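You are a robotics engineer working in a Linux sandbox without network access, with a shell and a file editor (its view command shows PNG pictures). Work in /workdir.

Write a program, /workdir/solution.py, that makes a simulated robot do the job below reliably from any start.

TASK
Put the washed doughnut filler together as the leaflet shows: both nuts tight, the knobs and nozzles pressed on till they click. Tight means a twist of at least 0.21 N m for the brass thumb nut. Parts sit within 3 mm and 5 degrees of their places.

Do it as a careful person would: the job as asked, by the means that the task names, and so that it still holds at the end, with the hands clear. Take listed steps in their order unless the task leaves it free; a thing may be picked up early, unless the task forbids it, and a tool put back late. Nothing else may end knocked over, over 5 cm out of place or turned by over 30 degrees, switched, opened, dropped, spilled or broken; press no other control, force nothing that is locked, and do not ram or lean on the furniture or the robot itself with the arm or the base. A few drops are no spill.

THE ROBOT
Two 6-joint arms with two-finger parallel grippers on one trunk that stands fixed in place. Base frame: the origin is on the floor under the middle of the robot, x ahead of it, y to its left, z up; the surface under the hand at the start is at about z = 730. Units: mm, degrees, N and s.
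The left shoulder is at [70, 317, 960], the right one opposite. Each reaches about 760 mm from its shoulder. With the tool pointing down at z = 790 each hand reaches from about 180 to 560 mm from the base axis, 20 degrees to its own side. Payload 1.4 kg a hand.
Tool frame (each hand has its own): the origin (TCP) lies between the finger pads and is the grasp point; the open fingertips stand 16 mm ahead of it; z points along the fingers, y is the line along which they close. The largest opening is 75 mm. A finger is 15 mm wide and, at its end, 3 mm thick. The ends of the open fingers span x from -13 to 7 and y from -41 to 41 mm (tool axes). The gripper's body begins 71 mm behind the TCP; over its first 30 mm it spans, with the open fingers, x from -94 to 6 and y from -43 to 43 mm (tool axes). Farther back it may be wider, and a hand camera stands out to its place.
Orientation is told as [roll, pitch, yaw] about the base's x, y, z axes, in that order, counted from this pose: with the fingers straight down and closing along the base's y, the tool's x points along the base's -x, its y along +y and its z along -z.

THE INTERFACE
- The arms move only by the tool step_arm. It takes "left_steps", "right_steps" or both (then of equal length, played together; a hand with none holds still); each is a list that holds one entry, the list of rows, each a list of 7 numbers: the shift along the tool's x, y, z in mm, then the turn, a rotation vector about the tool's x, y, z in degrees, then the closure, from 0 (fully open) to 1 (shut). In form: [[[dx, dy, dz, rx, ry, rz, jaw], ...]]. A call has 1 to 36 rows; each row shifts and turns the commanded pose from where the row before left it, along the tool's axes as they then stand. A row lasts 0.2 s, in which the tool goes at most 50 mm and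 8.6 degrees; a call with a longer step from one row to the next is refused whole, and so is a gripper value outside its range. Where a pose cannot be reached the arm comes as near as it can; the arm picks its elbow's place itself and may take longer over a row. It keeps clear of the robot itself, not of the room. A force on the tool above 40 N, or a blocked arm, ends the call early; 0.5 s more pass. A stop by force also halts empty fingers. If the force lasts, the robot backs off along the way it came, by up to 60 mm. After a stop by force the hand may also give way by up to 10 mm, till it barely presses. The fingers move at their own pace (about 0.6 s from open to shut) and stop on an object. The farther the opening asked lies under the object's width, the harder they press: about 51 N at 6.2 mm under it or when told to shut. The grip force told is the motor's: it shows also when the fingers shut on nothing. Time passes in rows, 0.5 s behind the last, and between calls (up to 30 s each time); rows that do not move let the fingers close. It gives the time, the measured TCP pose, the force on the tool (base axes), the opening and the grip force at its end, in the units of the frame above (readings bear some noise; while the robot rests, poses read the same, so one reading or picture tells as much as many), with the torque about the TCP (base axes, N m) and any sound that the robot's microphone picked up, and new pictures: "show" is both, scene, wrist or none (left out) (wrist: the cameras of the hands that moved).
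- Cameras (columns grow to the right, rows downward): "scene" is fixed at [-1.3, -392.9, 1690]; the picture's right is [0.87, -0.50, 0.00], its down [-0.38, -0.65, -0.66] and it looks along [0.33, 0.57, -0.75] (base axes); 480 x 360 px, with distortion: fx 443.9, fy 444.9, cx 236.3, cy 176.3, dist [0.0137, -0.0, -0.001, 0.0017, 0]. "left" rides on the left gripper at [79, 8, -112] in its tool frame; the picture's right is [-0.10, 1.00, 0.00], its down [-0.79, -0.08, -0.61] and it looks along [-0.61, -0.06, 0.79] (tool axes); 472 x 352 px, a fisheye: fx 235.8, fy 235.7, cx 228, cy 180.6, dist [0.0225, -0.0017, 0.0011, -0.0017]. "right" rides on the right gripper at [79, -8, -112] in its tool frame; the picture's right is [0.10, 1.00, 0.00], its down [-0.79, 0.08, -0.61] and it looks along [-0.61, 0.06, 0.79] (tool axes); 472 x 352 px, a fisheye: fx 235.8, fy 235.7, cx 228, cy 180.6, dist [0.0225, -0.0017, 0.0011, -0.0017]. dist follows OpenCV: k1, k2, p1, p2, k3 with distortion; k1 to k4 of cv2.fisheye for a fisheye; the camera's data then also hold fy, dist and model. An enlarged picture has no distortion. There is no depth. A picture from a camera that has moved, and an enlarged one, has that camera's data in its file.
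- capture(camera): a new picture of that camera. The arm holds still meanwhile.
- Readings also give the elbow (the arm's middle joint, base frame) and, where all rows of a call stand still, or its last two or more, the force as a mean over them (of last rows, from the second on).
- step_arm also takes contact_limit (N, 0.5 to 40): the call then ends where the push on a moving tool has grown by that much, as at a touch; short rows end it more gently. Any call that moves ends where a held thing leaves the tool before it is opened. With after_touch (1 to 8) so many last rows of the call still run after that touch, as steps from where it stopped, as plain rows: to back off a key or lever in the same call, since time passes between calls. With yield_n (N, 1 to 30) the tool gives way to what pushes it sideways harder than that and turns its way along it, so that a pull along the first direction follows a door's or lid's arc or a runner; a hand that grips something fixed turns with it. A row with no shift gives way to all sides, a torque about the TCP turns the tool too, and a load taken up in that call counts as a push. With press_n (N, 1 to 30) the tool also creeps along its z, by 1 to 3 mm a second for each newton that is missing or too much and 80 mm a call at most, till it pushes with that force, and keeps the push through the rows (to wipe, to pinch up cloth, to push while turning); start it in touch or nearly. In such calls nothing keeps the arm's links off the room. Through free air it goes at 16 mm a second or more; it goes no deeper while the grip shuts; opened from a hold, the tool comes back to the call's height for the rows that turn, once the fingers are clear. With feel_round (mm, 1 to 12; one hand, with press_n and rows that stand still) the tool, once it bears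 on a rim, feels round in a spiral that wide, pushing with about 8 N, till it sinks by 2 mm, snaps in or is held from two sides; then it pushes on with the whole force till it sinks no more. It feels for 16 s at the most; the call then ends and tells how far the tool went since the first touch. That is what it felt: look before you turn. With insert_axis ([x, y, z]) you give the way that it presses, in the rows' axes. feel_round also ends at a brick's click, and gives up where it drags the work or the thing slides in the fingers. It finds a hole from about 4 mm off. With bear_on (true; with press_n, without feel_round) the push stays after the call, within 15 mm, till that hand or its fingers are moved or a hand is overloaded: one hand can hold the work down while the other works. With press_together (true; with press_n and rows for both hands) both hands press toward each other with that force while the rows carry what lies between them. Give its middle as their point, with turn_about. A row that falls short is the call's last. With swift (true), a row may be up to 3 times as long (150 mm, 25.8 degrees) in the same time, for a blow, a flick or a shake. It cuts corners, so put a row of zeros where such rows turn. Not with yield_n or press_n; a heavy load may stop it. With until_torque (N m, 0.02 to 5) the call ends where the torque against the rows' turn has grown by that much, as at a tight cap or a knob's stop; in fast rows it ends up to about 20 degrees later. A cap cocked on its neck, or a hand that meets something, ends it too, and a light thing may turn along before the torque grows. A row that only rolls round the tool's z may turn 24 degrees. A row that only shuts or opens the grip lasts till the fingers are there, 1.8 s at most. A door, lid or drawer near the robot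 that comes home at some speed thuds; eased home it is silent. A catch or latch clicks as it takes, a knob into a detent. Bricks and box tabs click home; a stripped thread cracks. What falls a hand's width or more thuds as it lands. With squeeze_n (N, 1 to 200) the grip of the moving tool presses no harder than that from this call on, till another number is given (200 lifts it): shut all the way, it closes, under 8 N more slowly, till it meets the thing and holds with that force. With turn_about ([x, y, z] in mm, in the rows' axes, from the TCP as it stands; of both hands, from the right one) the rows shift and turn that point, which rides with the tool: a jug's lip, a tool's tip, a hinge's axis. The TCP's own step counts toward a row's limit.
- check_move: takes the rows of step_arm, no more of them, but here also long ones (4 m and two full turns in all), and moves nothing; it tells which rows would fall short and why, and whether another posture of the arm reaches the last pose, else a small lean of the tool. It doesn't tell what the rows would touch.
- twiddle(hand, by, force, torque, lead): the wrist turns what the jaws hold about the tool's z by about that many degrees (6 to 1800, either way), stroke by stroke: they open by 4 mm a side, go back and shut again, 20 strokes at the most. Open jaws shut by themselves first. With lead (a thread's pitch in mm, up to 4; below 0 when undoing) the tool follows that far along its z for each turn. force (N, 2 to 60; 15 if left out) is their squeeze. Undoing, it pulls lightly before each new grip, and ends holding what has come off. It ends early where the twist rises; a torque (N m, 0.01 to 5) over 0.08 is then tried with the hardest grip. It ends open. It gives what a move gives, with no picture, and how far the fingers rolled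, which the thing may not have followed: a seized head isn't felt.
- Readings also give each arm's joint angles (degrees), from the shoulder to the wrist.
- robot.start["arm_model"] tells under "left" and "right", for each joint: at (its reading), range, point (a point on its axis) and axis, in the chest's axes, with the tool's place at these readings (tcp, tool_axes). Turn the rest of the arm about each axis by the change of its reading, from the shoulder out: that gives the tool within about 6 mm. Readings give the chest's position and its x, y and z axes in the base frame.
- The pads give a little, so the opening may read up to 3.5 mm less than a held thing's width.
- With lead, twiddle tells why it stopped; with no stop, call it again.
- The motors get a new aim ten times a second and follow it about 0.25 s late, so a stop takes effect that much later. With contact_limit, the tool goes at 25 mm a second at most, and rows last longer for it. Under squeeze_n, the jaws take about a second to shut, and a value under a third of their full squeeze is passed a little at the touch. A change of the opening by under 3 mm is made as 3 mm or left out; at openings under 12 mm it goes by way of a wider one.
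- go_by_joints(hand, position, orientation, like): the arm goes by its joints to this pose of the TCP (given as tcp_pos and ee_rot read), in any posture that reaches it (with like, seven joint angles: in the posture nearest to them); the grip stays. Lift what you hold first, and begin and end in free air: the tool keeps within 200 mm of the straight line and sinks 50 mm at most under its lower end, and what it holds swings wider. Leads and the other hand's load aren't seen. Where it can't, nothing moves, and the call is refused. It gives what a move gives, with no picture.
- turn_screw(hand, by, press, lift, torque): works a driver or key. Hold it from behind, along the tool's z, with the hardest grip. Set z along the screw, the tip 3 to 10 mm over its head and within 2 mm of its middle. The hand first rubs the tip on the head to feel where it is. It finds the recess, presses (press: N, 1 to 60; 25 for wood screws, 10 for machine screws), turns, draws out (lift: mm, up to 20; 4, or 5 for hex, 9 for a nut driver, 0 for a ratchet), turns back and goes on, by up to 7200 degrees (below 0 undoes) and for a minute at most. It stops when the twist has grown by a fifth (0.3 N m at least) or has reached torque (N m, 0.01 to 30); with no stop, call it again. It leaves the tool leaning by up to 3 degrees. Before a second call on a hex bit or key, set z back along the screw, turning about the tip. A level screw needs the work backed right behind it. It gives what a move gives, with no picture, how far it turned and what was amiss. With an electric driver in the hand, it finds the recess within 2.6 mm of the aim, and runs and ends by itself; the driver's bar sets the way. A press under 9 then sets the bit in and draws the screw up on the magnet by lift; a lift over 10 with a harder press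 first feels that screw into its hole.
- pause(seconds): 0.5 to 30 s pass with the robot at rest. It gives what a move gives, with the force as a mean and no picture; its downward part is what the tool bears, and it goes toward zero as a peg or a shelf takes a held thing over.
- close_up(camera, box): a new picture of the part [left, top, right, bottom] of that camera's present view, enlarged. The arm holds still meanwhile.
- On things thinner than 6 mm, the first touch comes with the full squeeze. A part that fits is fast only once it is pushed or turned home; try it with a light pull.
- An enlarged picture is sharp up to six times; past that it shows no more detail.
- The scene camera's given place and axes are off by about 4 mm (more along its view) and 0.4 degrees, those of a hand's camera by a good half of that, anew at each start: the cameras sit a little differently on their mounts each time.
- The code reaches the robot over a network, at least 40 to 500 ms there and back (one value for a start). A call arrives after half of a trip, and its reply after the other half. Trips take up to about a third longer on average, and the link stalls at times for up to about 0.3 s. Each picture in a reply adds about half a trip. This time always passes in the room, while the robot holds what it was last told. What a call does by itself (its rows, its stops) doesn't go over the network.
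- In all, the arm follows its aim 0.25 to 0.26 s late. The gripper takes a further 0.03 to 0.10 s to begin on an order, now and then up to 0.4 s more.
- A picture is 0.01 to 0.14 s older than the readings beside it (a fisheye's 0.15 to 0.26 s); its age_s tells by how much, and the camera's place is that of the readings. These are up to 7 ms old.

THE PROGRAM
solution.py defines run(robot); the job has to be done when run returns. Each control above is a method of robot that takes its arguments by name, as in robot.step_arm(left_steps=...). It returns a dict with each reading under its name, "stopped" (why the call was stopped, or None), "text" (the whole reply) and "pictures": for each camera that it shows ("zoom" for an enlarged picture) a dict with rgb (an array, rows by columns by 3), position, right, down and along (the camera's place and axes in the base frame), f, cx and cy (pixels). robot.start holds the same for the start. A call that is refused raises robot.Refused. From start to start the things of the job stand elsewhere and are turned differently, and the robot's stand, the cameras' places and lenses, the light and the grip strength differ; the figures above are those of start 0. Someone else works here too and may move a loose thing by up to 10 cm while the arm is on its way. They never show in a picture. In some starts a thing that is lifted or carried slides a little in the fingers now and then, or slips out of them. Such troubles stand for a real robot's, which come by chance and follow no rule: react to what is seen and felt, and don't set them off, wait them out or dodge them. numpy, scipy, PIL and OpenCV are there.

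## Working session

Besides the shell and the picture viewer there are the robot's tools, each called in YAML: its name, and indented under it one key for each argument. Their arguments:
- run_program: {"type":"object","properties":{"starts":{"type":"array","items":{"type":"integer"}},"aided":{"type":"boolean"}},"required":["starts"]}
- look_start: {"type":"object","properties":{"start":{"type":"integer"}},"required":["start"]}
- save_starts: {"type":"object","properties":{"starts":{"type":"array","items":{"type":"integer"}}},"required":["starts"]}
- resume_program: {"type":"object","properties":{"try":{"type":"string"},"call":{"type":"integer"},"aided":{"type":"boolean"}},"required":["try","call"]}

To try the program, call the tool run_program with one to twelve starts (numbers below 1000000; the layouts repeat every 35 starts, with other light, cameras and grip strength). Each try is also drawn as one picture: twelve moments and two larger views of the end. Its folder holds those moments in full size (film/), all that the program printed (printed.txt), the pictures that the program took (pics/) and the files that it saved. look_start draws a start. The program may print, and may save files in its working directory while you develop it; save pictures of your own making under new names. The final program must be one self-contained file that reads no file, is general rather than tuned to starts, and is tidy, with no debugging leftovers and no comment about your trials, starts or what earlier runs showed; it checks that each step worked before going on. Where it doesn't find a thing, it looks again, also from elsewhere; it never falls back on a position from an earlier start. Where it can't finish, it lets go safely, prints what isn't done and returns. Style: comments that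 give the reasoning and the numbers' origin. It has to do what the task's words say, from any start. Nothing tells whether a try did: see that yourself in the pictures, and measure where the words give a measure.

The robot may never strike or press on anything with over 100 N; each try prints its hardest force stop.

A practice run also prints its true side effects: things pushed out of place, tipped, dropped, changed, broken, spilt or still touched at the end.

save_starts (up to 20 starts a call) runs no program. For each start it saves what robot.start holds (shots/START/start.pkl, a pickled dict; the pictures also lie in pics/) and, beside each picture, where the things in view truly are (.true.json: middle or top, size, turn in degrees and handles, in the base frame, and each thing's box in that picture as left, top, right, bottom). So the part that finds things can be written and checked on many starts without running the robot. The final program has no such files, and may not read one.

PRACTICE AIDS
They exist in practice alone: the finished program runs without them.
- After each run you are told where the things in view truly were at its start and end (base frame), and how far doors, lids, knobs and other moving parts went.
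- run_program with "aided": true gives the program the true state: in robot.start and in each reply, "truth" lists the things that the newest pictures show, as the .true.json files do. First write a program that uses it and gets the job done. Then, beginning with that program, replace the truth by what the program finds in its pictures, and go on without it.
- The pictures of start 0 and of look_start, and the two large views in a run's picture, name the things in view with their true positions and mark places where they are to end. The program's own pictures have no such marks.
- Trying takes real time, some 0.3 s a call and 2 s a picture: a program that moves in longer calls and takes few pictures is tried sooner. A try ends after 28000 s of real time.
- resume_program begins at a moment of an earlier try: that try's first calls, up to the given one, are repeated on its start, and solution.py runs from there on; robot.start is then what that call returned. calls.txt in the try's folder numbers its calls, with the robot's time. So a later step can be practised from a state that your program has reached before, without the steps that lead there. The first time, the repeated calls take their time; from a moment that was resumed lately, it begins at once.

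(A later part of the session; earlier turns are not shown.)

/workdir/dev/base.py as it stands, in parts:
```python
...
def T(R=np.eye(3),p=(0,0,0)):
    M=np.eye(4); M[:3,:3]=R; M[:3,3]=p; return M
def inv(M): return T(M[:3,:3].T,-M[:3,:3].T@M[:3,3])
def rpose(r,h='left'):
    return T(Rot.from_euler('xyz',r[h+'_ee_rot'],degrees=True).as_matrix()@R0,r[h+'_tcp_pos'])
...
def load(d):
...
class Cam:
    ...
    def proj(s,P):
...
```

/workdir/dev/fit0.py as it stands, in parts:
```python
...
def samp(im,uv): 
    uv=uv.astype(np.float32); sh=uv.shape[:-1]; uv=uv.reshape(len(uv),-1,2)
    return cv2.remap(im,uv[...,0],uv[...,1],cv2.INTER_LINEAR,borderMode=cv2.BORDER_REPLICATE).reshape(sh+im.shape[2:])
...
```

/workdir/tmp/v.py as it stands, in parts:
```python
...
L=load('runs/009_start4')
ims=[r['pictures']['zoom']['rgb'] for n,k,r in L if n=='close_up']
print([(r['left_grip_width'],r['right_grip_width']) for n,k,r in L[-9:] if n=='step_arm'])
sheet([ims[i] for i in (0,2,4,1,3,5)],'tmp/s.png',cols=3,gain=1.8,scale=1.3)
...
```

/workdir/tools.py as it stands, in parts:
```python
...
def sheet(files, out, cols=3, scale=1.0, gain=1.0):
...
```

View /workdir/tmp/s.png

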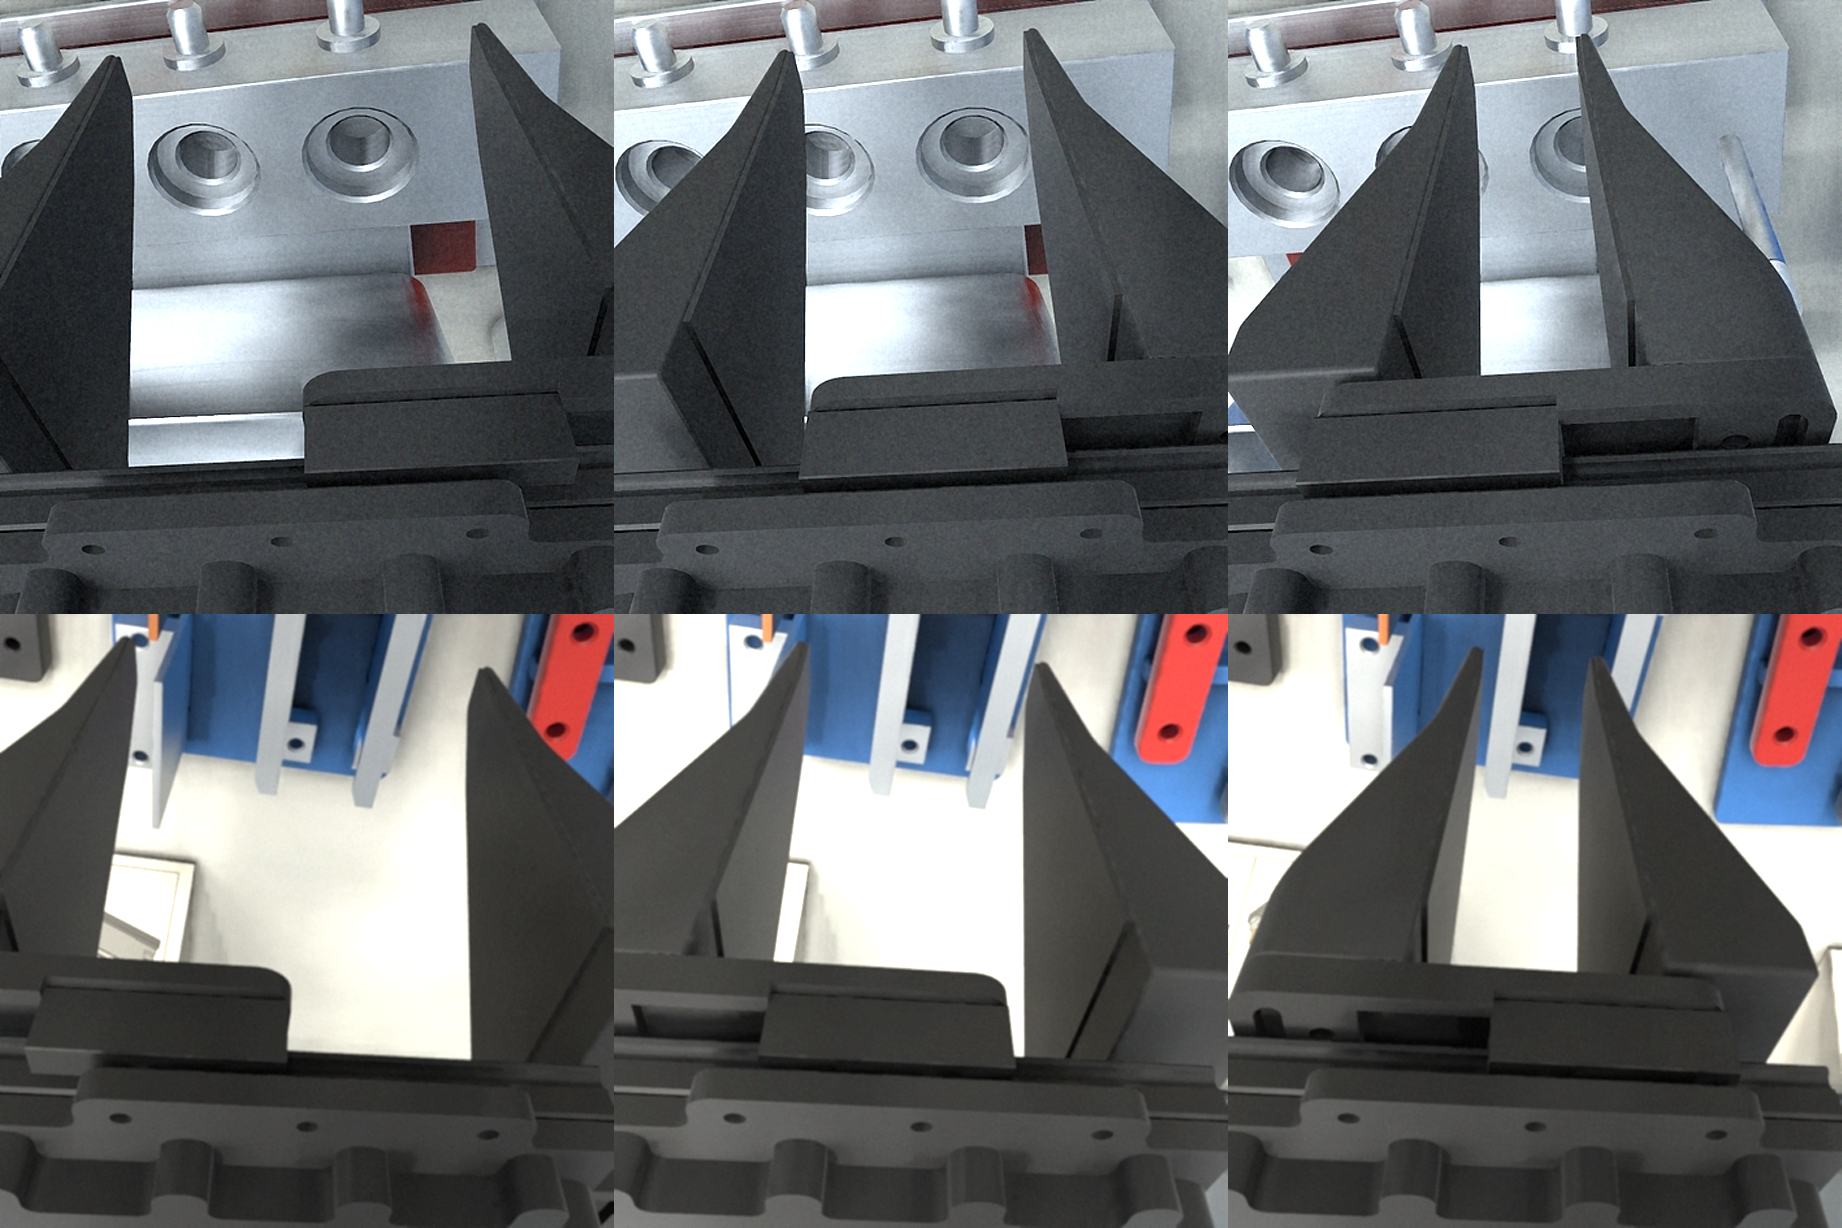

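View /workdir/tmp/s2.png

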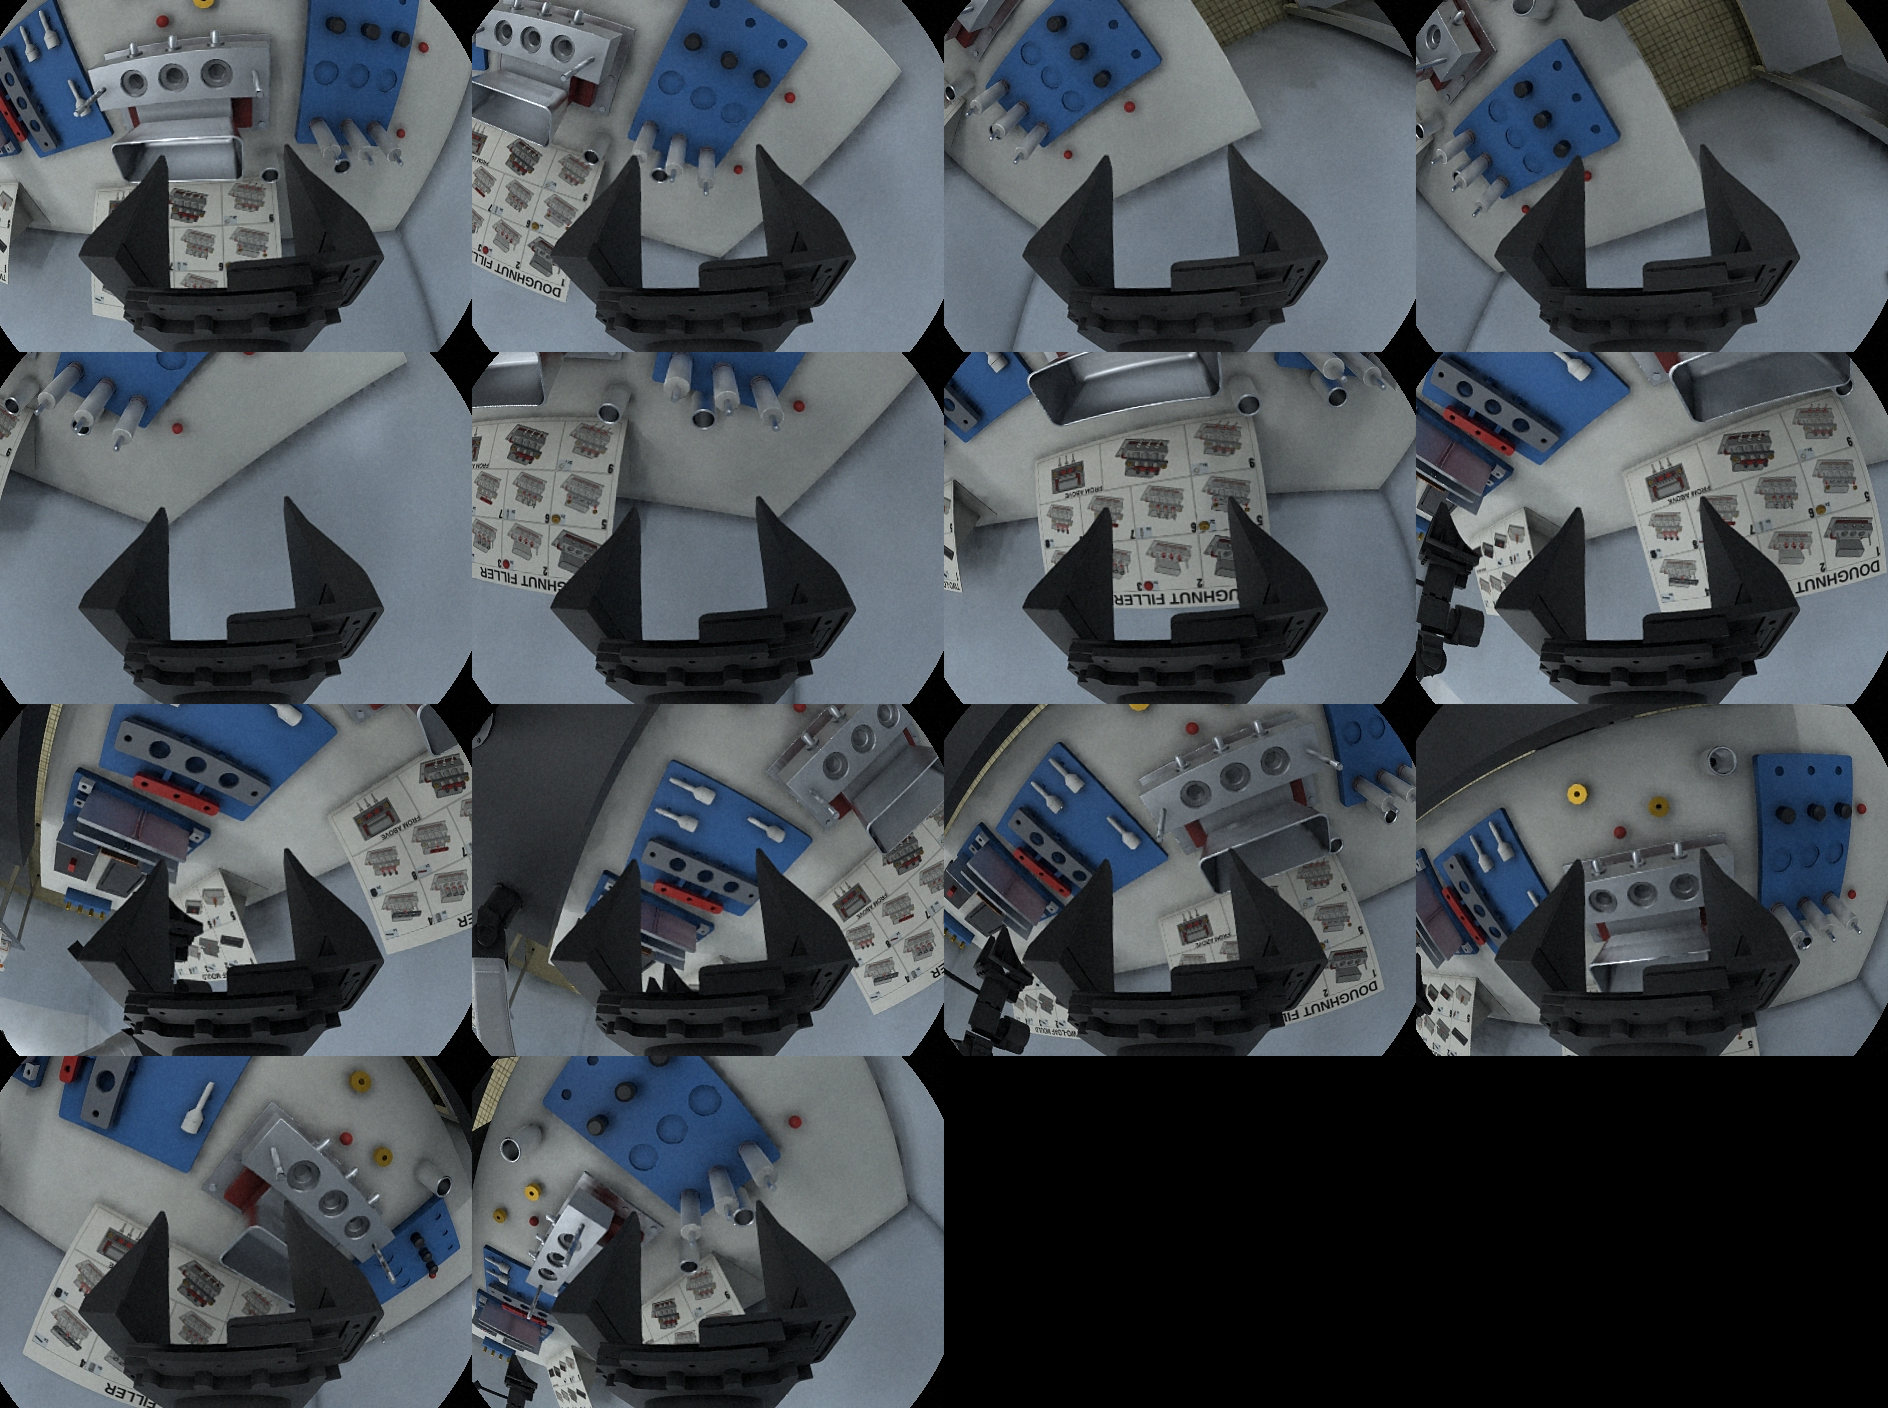

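```bash
cd /workdir; export OMP_NUM_THREADS=1; cat > tmp/fing.py <<'E'
import sys; sys.path.insert(0,'dev'); sys.path.insert(0,'.')
from fit0 import *
angs=np.arange(25,68,1.0)  # angle from tool z toward -x of the epipolar plane
res=[]
for s in (1,2,4,7,8,11,12,16):
    L=load(f'runs/009_start{s}')
    for h in ('left','right'):
        rowsd=[]
        for i,(n,k,r) in enumerate(L):
            if n=='close_up' and k['camera']==h:
                rd=[x[2] for x in L[:i] if x[0]=='step_arm'][-1]; M=rpose(rd,h); w=rd[h+'_grip_width']
                c=Cam(r['pictures']['zoom']); c.T=inv(M)@c.T; e=c.T[:3,3]
                g=cv2.GaussianBlur(c.rgb.max(2).astype(np.float32),(0,0),.8)
                dark=np.median(g[400:460,100:380]); 
                out=[]
                for a in angs:
                    sl=np.linspace(-.8,.8,1601); d=np.stack([-np.sin(np.radians(a))+0*sl,sl,np.cos(np.radians(a))+0*sl],1)
                    uv=c.proj(e+100*d); p=samp(g,uv[None])[0]; valid=(uv[:,0]>2)&(uv[:,0]<469)&(uv[:,1]>1)
                    m=(p<dark*1.7)|~valid
                    ed=[]
                    for side in (-1,1):
                        mid=np.argmin(abs(sl-(side*(w/2+3)-e[1])/(150 if a<33 else 125)))
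                        idx=np.flatnonzero(m&valid&(side*(sl+e[1]/130)>0.01)); 
                        if len(idx)==0: ed+=[np.nan]*2; continue
                        j=idx[np.argmin(abs(idx-mid))]; lo=j;hi=j
                        while lo>0 and m[lo]: lo-=1
                        while hi<1600 and m[hi]: hi+=1
                        def sub(j):
                            if j<12 or j>1588: return np.nan
                            gg=np.abs(np.gradient(cv2.GaussianBlur(p[j-12:j+13][None],(0,0),1.5)[0])); return sl[j-12+np.argmax(gg)]
                        ed+=[sub(hi),sub(lo)] if side<0 else [sub(lo),sub(hi)]
                    out.append(ed)
                rowsd.append((w,np.array(out)))
        ws=np.array([x[0] for x in rowsd]); E=np.array([x[1] for x in rowsd])
        o=[]
        for t in (0,1):
            wid=E[:,:,2+t]-E[:,:,t]
            a,b=np.polyfit(ws,np.nan_to_num(wid),1); rho=1/a; cc=b*rho/2
            bad=np.isnan(wid).any(0)|(abs(np.nan_to_num(wid)-np.outer(ws,a)-b).max(0)>.004); rho[bad]=np.nan; cc[bad]=np.nan
            o.append(np.stack([e[0]-rho*np.sin(np.radians(angs)),cc,e[2]+rho*np.cos(np.radians(angs)),(E[:,:,2+t]+E[:,:,t]).mean(0)/2*rho+e[1]],1))
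        res.append(o); print(s,h,e,np.nanmedian(o[0][:,3]).round(1),end=' | ')
res=np.array(res)
import warnings; warnings.simplefilter('ignore')
print()
for i,a in enumerate(angs): print(a,np.nanmedian(res[:,0,i],0),np.isfinite(res[:,0,i,0]).sum(),'  ',np.nanmedian(res[:,1,i],0),np.isfinite(res[:,1,i,0]).sum())
E
python tmp/fing.py
```

```text
1 left [  79.28    8.38 -112.37] -2.2 | 1 right [  79.49   -7.23 -112.26] 0.7 | 2 left [  79.5     7.43 -112.3 ] -0.7 | 2 right [  79.6    -8.1  -111.93] -0.8 | 4 left [  79.71    7.77 -112.18] -2.1 | 4 right [  79.71   -7.87 -111.94] -0.2 | 7 left [  79.97    7.57 -112.33] -2.0 | 7 right [  79.9    -8.4  -112.13] -3.5 | 8 left [  79.74    7.95 -111.87] -5.2 | 8 right [  79.89   -7.19 -112.2 ] 0.6 | 11 left [  80.23    7.82 -112.28] 0.3 | 11 right [  80.12   -7.87 -111.81] 1.2 | 12 left [  80.29    7.73 -112.28] -0.8 | 12 right [  80.02   -7.95 -112.  ] -0.8 | 16 left [  78.92    7.55 -112.39] -2.0 | 16 right [  79.1    -7.99 -112.01] 0.4 | 
25.0 [nan nan nan nan] 0    [nan nan nan nan] 0
26.0 [nan nan nan nan] 0    [nan nan nan nan] 0
27.0 [-18343043.24  -3912497.85  36000293.63  -4141422.73] 1    [ 18343202.66  -3912497.85 -36000517.98   4141438.27] 1
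28.0 [ 40.58 -16.87 -38.26  -4.19] 1    [nan nan nan nan] 0
29.0 [nan nan nan nan] 0    [nan nan nan nan] 0
30.0 [ 7.62 -1.24 12.83 -1.13] 2    [ 7.02  2.68 13.96 -0.14] 1
31.0 [ 2.17  0.17 16.4  -0.77] 7    [ 5.69  3.58 11.88 -0.8 ] 7
32.0 [-0.75  0.11 15.8  -1.15] 11    [ 5.09  4.18  7.44 -1.89] 9
33.0 [-3.41  0.19 16.31 -1.37] 6    [ 6.5   5.2   1.02 -0.76] 8
34.0 [-6.45  0.2  15.76 -1.35] 8    [ 5.54  5.8  -2.11 -0.81] 11
35.0 [-8.63  0.21 14.03 -0.92] 11    [ 5.06  6.66 -5.77 -0.75] 13
36.0 [-10.16   0.71  11.31  -1.39] 7    [ 4.76  7.12 -9.41 -0.11] 9
37.0 [-13.91   1.06  12.35  -0.75] 6    [  4.98   7.89 -12.78   0.35] 7
38.0 [-14.28   0.2    7.94  -0.74] 7    [  4.37   9.73 -15.83   0.19] 6
39.0 [-15.63   0.09   6.14  -0.25] 4    [  4.9   10.83 -19.69  -0.11] 7
40.0 [-17.39   0.13   4.11  -1.31] 6    [  4.27  12.83 -22.07  -0.12] 5
41.0 [-18.79   0.05   0.73  -1.98] 9    [  3.77  12.77 -25.07  -0.6 ] 2
42.0 [-20.89   0.18  -0.49  -0.78] 10    [nan nan nan nan] 0
43.0 [-22.43   0.29  -2.63  -0.78] 12    [nan nan nan nan] 0
44.0 [-24.35   0.44  -4.67  -1.4 ] 12    [nan nan nan nan] 0
45.0 [-25.87   0.53  -6.43  -0.82] 13    [nan nan nan nan] 0
46.0 [-27.19   0.73  -8.5   -0.82] 11    [nan nan nan nan] 0
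47.0 [-29.24   0.81 -10.47  -0.82] 10    [nan nan nan nan] 0
48.0 [-30.92   0.94 -12.41  -0.78] 7    [nan nan nan nan] 0
49.0 [-32.54   1.08 -14.52  -0.41] 4    [nan nan nan nan] 0
50.0 [-34.32   1.05 -16.23  -2.08] 5    [nan nan nan nan] 0
51.0 [-36.04   1.24 -18.36  -1.37] 8    [nan nan nan nan] 0
52.0 [-37.96   1.38 -20.13  -2.02] 9    [nan nan nan nan] 0
53.0 [-39.89   1.49 -22.1   -0.78] 11    [nan nan nan nan] 0
54.0 [-41.4    1.6  -23.92  -2.05] 9    [nan nan nan nan] 0
55.0 [-43.29   1.68 -26.13  -1.4 ] 10    [nan nan nan nan] 0
56.0 [-45.32   1.89 -27.86  -0.78] 10    [nan nan nan nan] 0
57.0 [-47.14   1.89 -29.69  -0.01] 4    [nan nan nan nan] 0
58.0 [-47.8    1.85 -32.13  -0.79] 1    [nan nan nan nan] 0
59.0 [nan nan nan nan] 0    [nan nan nan nan] 0
60.0 [nan nan nan nan] 0    [nan nan nan nan] 0
61.0 [nan nan nan nan] 0    [nan nan nan nan] 0
62.0 [nan nan nan nan] 0    [nan nan nan nan] 0
63.0 [nan nan nan nan] 0    [nan nan nan nan] 0
64.0 [nan nan nan nan] 0    [nan nan nan nan] 0
65.0 [nan nan nan nan] 0    [nan nan nan nan] 0
66.0 [nan nan nan nan] 0    [nan nan nan nan] 0
67.0 [nan nan nan nan] 0    [nan nan nan nan] 0/workdir/tmp/fing.py:38: RuntimeWarning: divide by zero encountered in divide
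  a,b=np.polyfit(ws,np.nan_to_num(wid),1); rho=1/a; cc=b*rho/2
/workdir/tmp/fing.py:38: RuntimeWarning: invalid value encountered in multiply
  a,b=np.polyfit(ws,np.nan_to_num(wid),1); rho=1/a; cc=b*rho/2
```

```bash
cd /workdir; cat > tmp/v.py <<'E'
import sys; sys.path.insert(0,'dev'); sys.path.insert(0,'.')
from base import *; from tools import sheet
L=load('runs/008_start3')
sheet([L[i][2]['pictures']['zoom']['rgb'] for i in (21,22,31,32,39,46,47,71,69,88,87,94)],'tmp/s.png',cols=4,gain=1.6)
E
python tmp/v.py
```

```text
(no output)
```

View /workdir/tmp/s.png

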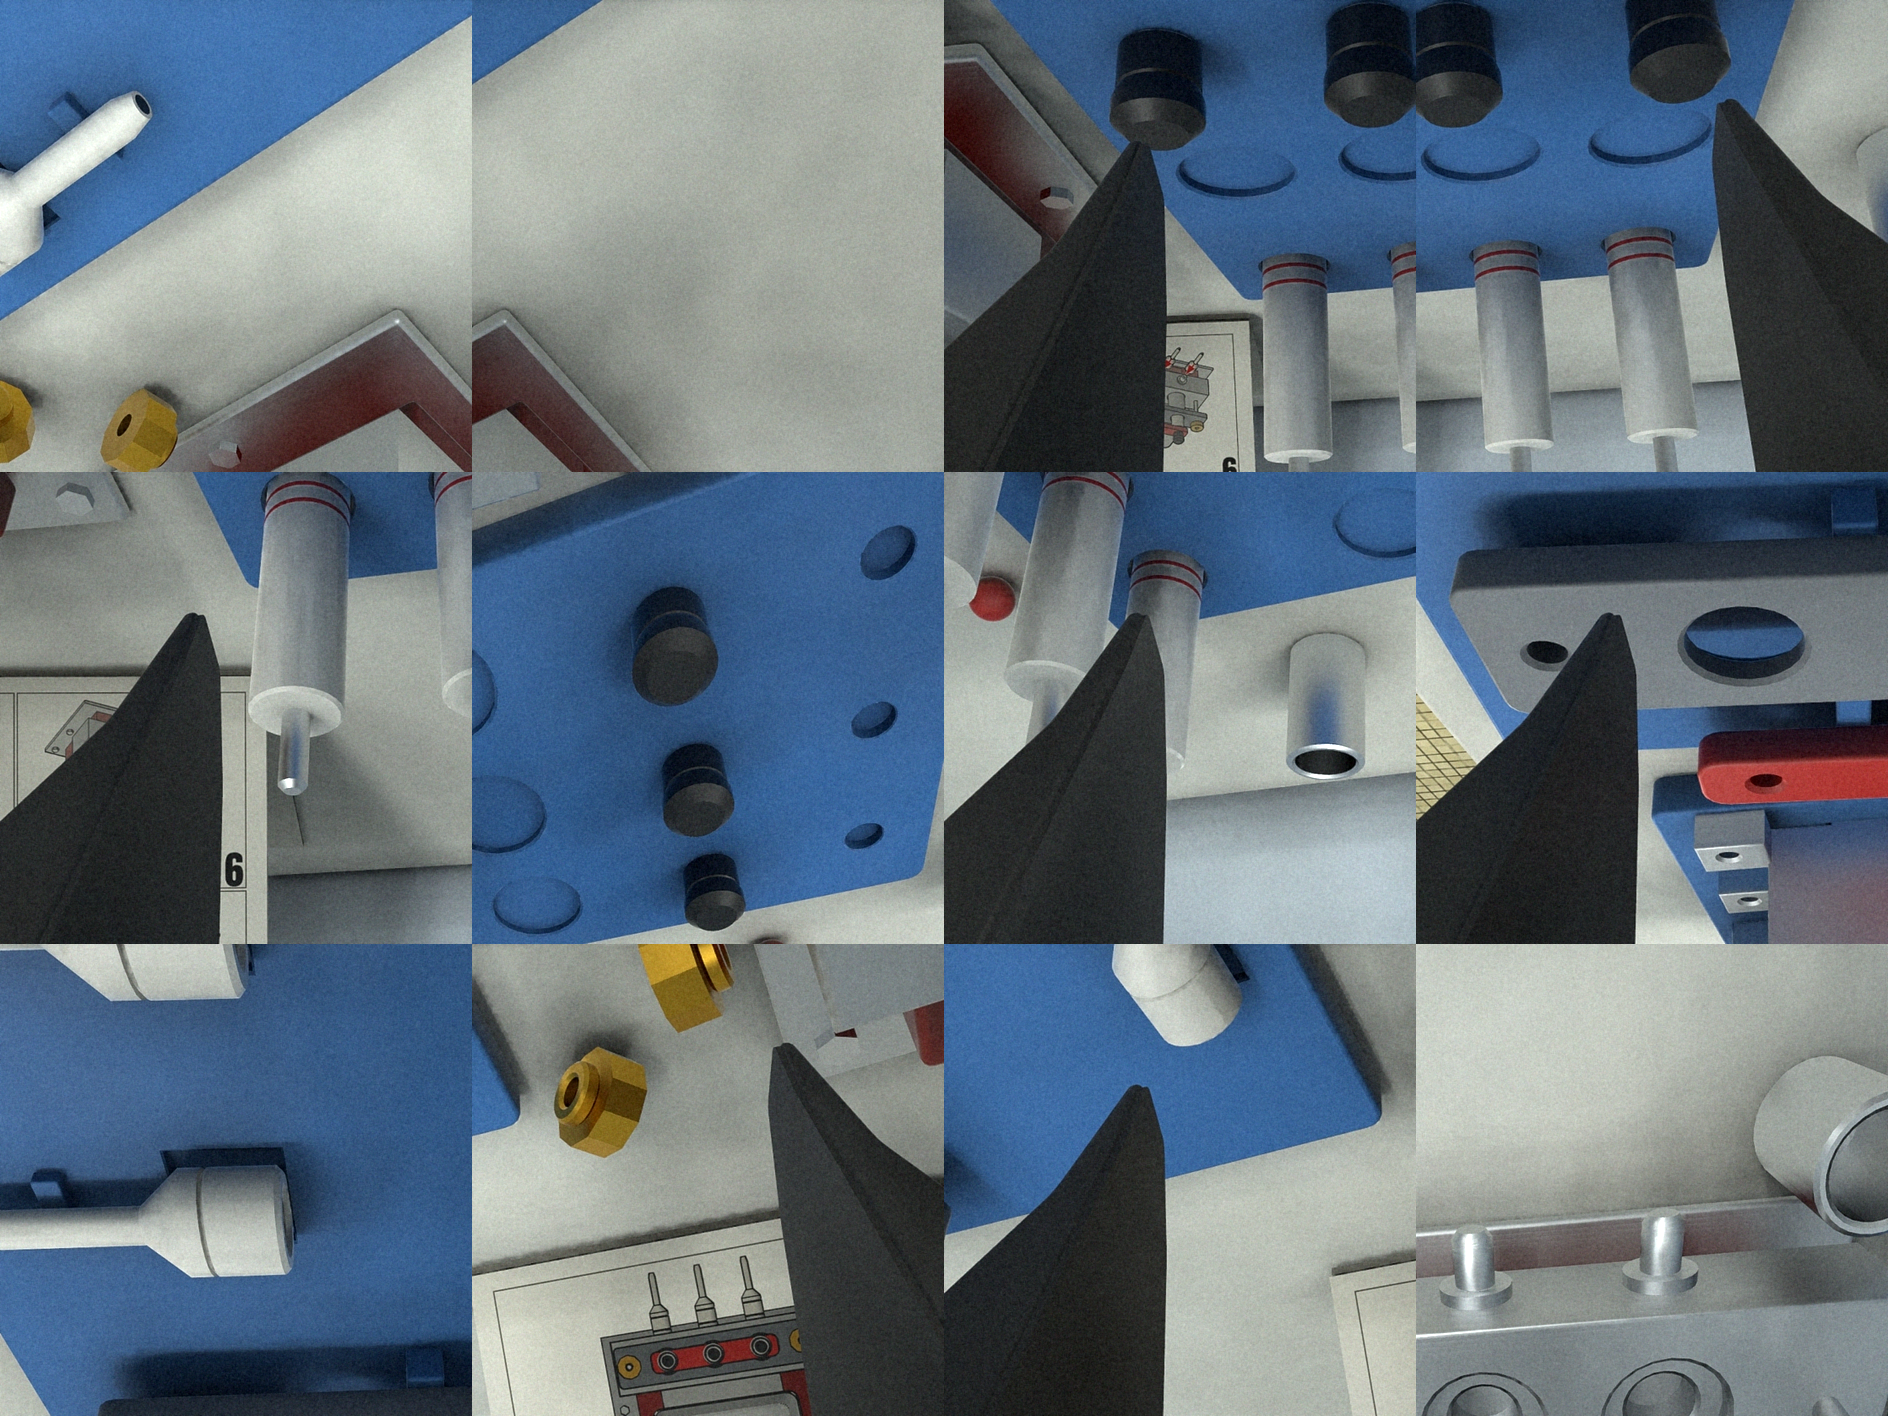

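```bash
cd /workdir; export OMP_NUM_THREADS=1; cat > tmp/v.py <<'E'
import sys; sys.path.insert(0,'dev'); sys.path.insert(0,'.')
from base import *; from tools import sheet
np.set_printoptions(precision=2,suppress=True,linewidth=200)
for s in (1,2,4,7,8,11,12,16):
    L=load(f'runs/009_start{s}')
    for h in ('left','right'):
        p=[r for n,k,r in L if n=='step_arm' and h in r['pictures']][-1]['pictures'][h]; im=p['rgb']
        v,u=np.indices(im.shape[:2]); r=np.hypot(u-p['cx'],v-p['cy']); m=im.max(2)
        print(s,h,round(p['f'],1),p['cx'],p['cy'],'rmin',r[(cv2.blur(m,(3,3))<2)].min().round(),'corner',m[:8,:8].max(),'med',np.median(im[10:120,100:380].reshape(-1,3),0),'p90',np.percentile(m,85), 'noise',np.median(abs(im[10:120,100:380,1]-cv2.medianBlur(im[...,1],5)[10:120,100:380].astype(float))))
print({k:v for k,v in p.items() if k!='rgb'}); r=L[3][2]; print({k:v for k,v in r.items() if k not in('pictures',)})
print(L[0][2].keys())
E
python tmp/v.py; python - <<'E'
import pickle
d=pickle.load(open('/workdir/shots/0/start.pkl','rb'))
for h in ('left','right'): print([j['range'] for j in d['arm_model'][h]['joints']] if 'joints' in d['arm_model'][h] else d['arm_model'][h])
E
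```

```text
1 left 235.8 228.0 180.6 rmin 272.0 corner 2 med [74. 74. 72.] p90 88.0 noise 0.0
1 right 235.8 228.0 180.6 rmin 272.0 corner 4 med [74. 75. 76.] p90 107.0 noise 1.0
2 left 235.8 228.0 180.6 rmin 272.0 corner 2 med [86. 80. 72.] p90 104.0 noise 1.0
2 right 235.8 228.0 180.6 rmin 272.0 corner 2 med [90. 88. 85.] p90 126.0 noise 1.0
4 left 235.8 228.0 180.6 rmin 112.0 corner 6 med [94. 97. 96.] p90 114.0 noise 1.0
4 right 235.8 228.0 180.6 rmin 98.0 corner 2 med [57. 65. 76.] p90 139.0 noise 0.0
7 left 235.8 228.0 180.6 rmin 272.0 corner 2 med [116. 112. 108.] p90 127.0 noise 1.0
7 right 235.8 228.0 180.6 rmin 103.0 corner 8 med [71. 72. 88.] p90 130.0 noise 2.0
8 left 235.8 228.0 180.6 rmin 98.0 corner 4 med [85. 88. 87.] p90 105.0 noise 1.0
8 right 235.8 228.0 180.6 rmin 107.0 corner 7 med [56. 57. 67.] p90 133.0 noise 2.0
11 left 235.8 228.0 180.6 rmin 272.0 corner 6 med [100. 100.  98.] p90 123.0 noise 1.0
11 right 235.8 228.0 180.6 rmin 112.0 corner 4 med [75. 70. 84.] p90 137.0 noise 1.0
12 left 235.8 228.0 180.6 rmin 272.0 corner 2 med [108. 104.  97.] p90 120.0 noise 1.0
12 right 235.8 228.0 180.6 rmin 104.0 corner 7 med [82. 83. 83.] p90 112.0 noise 1.0
16 left 235.8 228.0 180.6 rmin 101.0 corner 5 med [83. 83. 84.] p90 102.0 noise 1.0
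16 right 235.8 228.0 180.6 rmin 272.0 corner 2 med [97. 94. 94.] p90 125.0 noise 0.0
{'position': array([ 252.5, -308.4, 1040.8]), 'right': array([-0.1,  1. , -0. ]), 'down': array([0.79, 0.08, 0.61]), 'along': array([ 0.61,  0.06, -0.79]), 'f': 235.8, 'cx': 228.0, 'cy': 180.6, 'fy': 235.7, 'dist': array([ 0.02, -0.  ,  0.  , -0.  ]), 'model': 'fisheye', 'age_s': 0.236}
{'stopped': None, 'text': "time_s: 5.8\nleft_tcp_pos: [220.1, 577.4, 993.3]\nleft_ee_rot: [0.3, -0.2, 59.9]\nleft_contact_force: [0.5, 0.5, -0.2]\nleft_mean force: [-0.4, -0.49, -0.72]\nleft_wrist_torque: [0.02, 0.0, 0.03]\nleft_grip_width: 75.0\nleft_finger_force: 0.0\nleft_joint angles: [-59.9, 20.6, 0.0, 77.1, 82.1, 90.3, 0.0]\nleft_elbow: [117.0, 397.9, 1207.0]\nright_tcp_pos: [399.5, -302.3, 883.6]\nright_ee_rot: [-0.4, -0.4, -0.1]\nright_contact_force: [0.3, 0.1, -0.6]\nright_mean force: [0.25, 0.0, 0.25]\nright_wrist_torque: [0.01, 0.03, 0.01]\nright_grip_width: 75.0\nright_finger_force: 0.0\nright_joint angles: [-0.2, 27.0, 0.0, 93.1, 59.5, 90.4, -0.2]\nright_elbow: [200.0, -301.0, 1195.0]\nleft joints allow a turn about the tool's z of: [120.0, -120.0]\nchest position: [-0.0, 0.1, 960.2]\nchest axes: [[1.0, 0.0, 0.0], [0.0, 1.0, 0.0], [0.0, 0.0, 1.0]]", 'time_s': 5.8, 'left_tcp_pos': [220.1, 577.4, 993.3], 'left_ee_rot': [0.3, -0.2, 59.9], 'left_contact_force': [0.5, 0.5, -0.2], 'left_mean force': [-0.4, -0.49, -0.72], 'left_wrist_torque': [0.02, 0.0, 0.03], 'left_grip_width': 75.0, 'left_finger_force': 0.0, 'left_joint angles': [-59.9, 20.6, 0.0, 77.1, 82.1, 90.3, 0.0], 'left_elbow': [117.0, 397.9, 1207.0], 'right_tcp_pos': [399.5, -302.3, 883.6], 'right_ee_rot': [-0.4, -0.4, -0.1], 'right_contact_force': [0.3, 0.1, -0.6], 'right_mean force': [0.25, 0.0, 0.25], 'right_wrist_torque': [0.01, 0.03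, 0.01], 'right_grip_width': 75.0, 'right_finger_force': 0.0, 'right_joint angles': [-0.2, 27.0, 0.0, 93.1, 59.5, 90.4, -0.2], 'right_elbow': [200.0, -301.0, 1195.0], "left joints allow a turn about the tool's z of": [120.0, -120.0], 'chest position': [-0.0, 0.1, 960.2], 'chest axes': [[1.0, 0.0, 0.0], [0.0, 1.0, 0.0], [0.0, 0.0, 1.0]]}
dict_keys(['stopped', 'text', 'time_s', 'left_tcp_pos', 'left_ee_rot', 'left_contact_force', 'left_wrist_torque', 'left_grip_width', 'left_finger_force', 'left_joint angles', 'left_elbow', 'right_tcp_pos', 'right_ee_rot', 'right_contact_force', 'right_wrist_torque', 'right_grip_width', 'right_finger_force', 'right_joint angles', 'right_elbow', 'chest position', 'chest axes', 'pictures', 'arm_model'])
{'at': [-59.37, 1.92, 0.0, 94.71, 83.08, 91.24, -59.25], 'range': [[-148.0, 173.0], [-88.0, 118.0], [0.0, 0.0], [2.0, 175.0], [-88.0, 88.0], [2.0, 178.0], [-118.0, 118.0]], 'point': [[60.0, 300.0, -40.9], [70.2, 317.2, 0.0], [70.2, 317.2, 0.0], [74.7, 324.8, 263.9], [202.2, 540.2, 295.2], [222.5, 574.5, 221.4], [201.8, 541.1, 185.9]], 'axis': [[0.0, 0.0, -1.0], [-0.8605, 0.5095, 0.0], [0.0, 0.0, 0.0], [-0.8605, 0.5095, 0.0], [-0.8605, 0.5095, 0.0], [0.5095, 0.8605, 0.005], [0.0161, -0.0153, 0.9998]], 'slides': [False, False, False, False, False, False, False], 'tcp': [155.7, 543.0, 55.6], 'tool_axes': [[-0.9999, -0.0023, 0.016], [-0.0021, 0.9999, 0.0154], [-0.0161, 0.0153, -0.9998]]}
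{'at': [0.19, 26.98, 0.0, 93.19, 59.65, 89.6, -0.17], 'range': [[-148.0, 173.0], [-88.0, 118.0], [0.0, 0.0], [2.0, 175.0], [-88.0, 88.0], [2.0, 178.0], [-118.0, 118.0]], 'point': [[60.0, -300.0, -40.9], [80.0, -299.9, 0.0], [80.0, -299.9, 0.0], [199.8, -299.5, 235.3], [441.7, -298.7, 164.0], [481.5, -298.6, 90.2], [442.1, -298.5, 54.7]], 'axis': [[0.0, 0.0, 1.0], [-0.0034, 1.0, 0.0], [0.0, 0.0, 0.0], [-0.0034, 1.0, 0.0], [-0.0034, 1.0, 0.0], [-1.0, -0.0034, -0.0032], [0.0032, 0.0069, -1.0]], 'slides': [False, False, False, False, False, False, False], 'tcp': [398.5, -297.8, -76.4], 'tool_axes': [[-1.0, -0.0064, -0.0033], [-0.0064, 1.0, 0.0069], [0.0032, 0.0069, -1.0]]}
```

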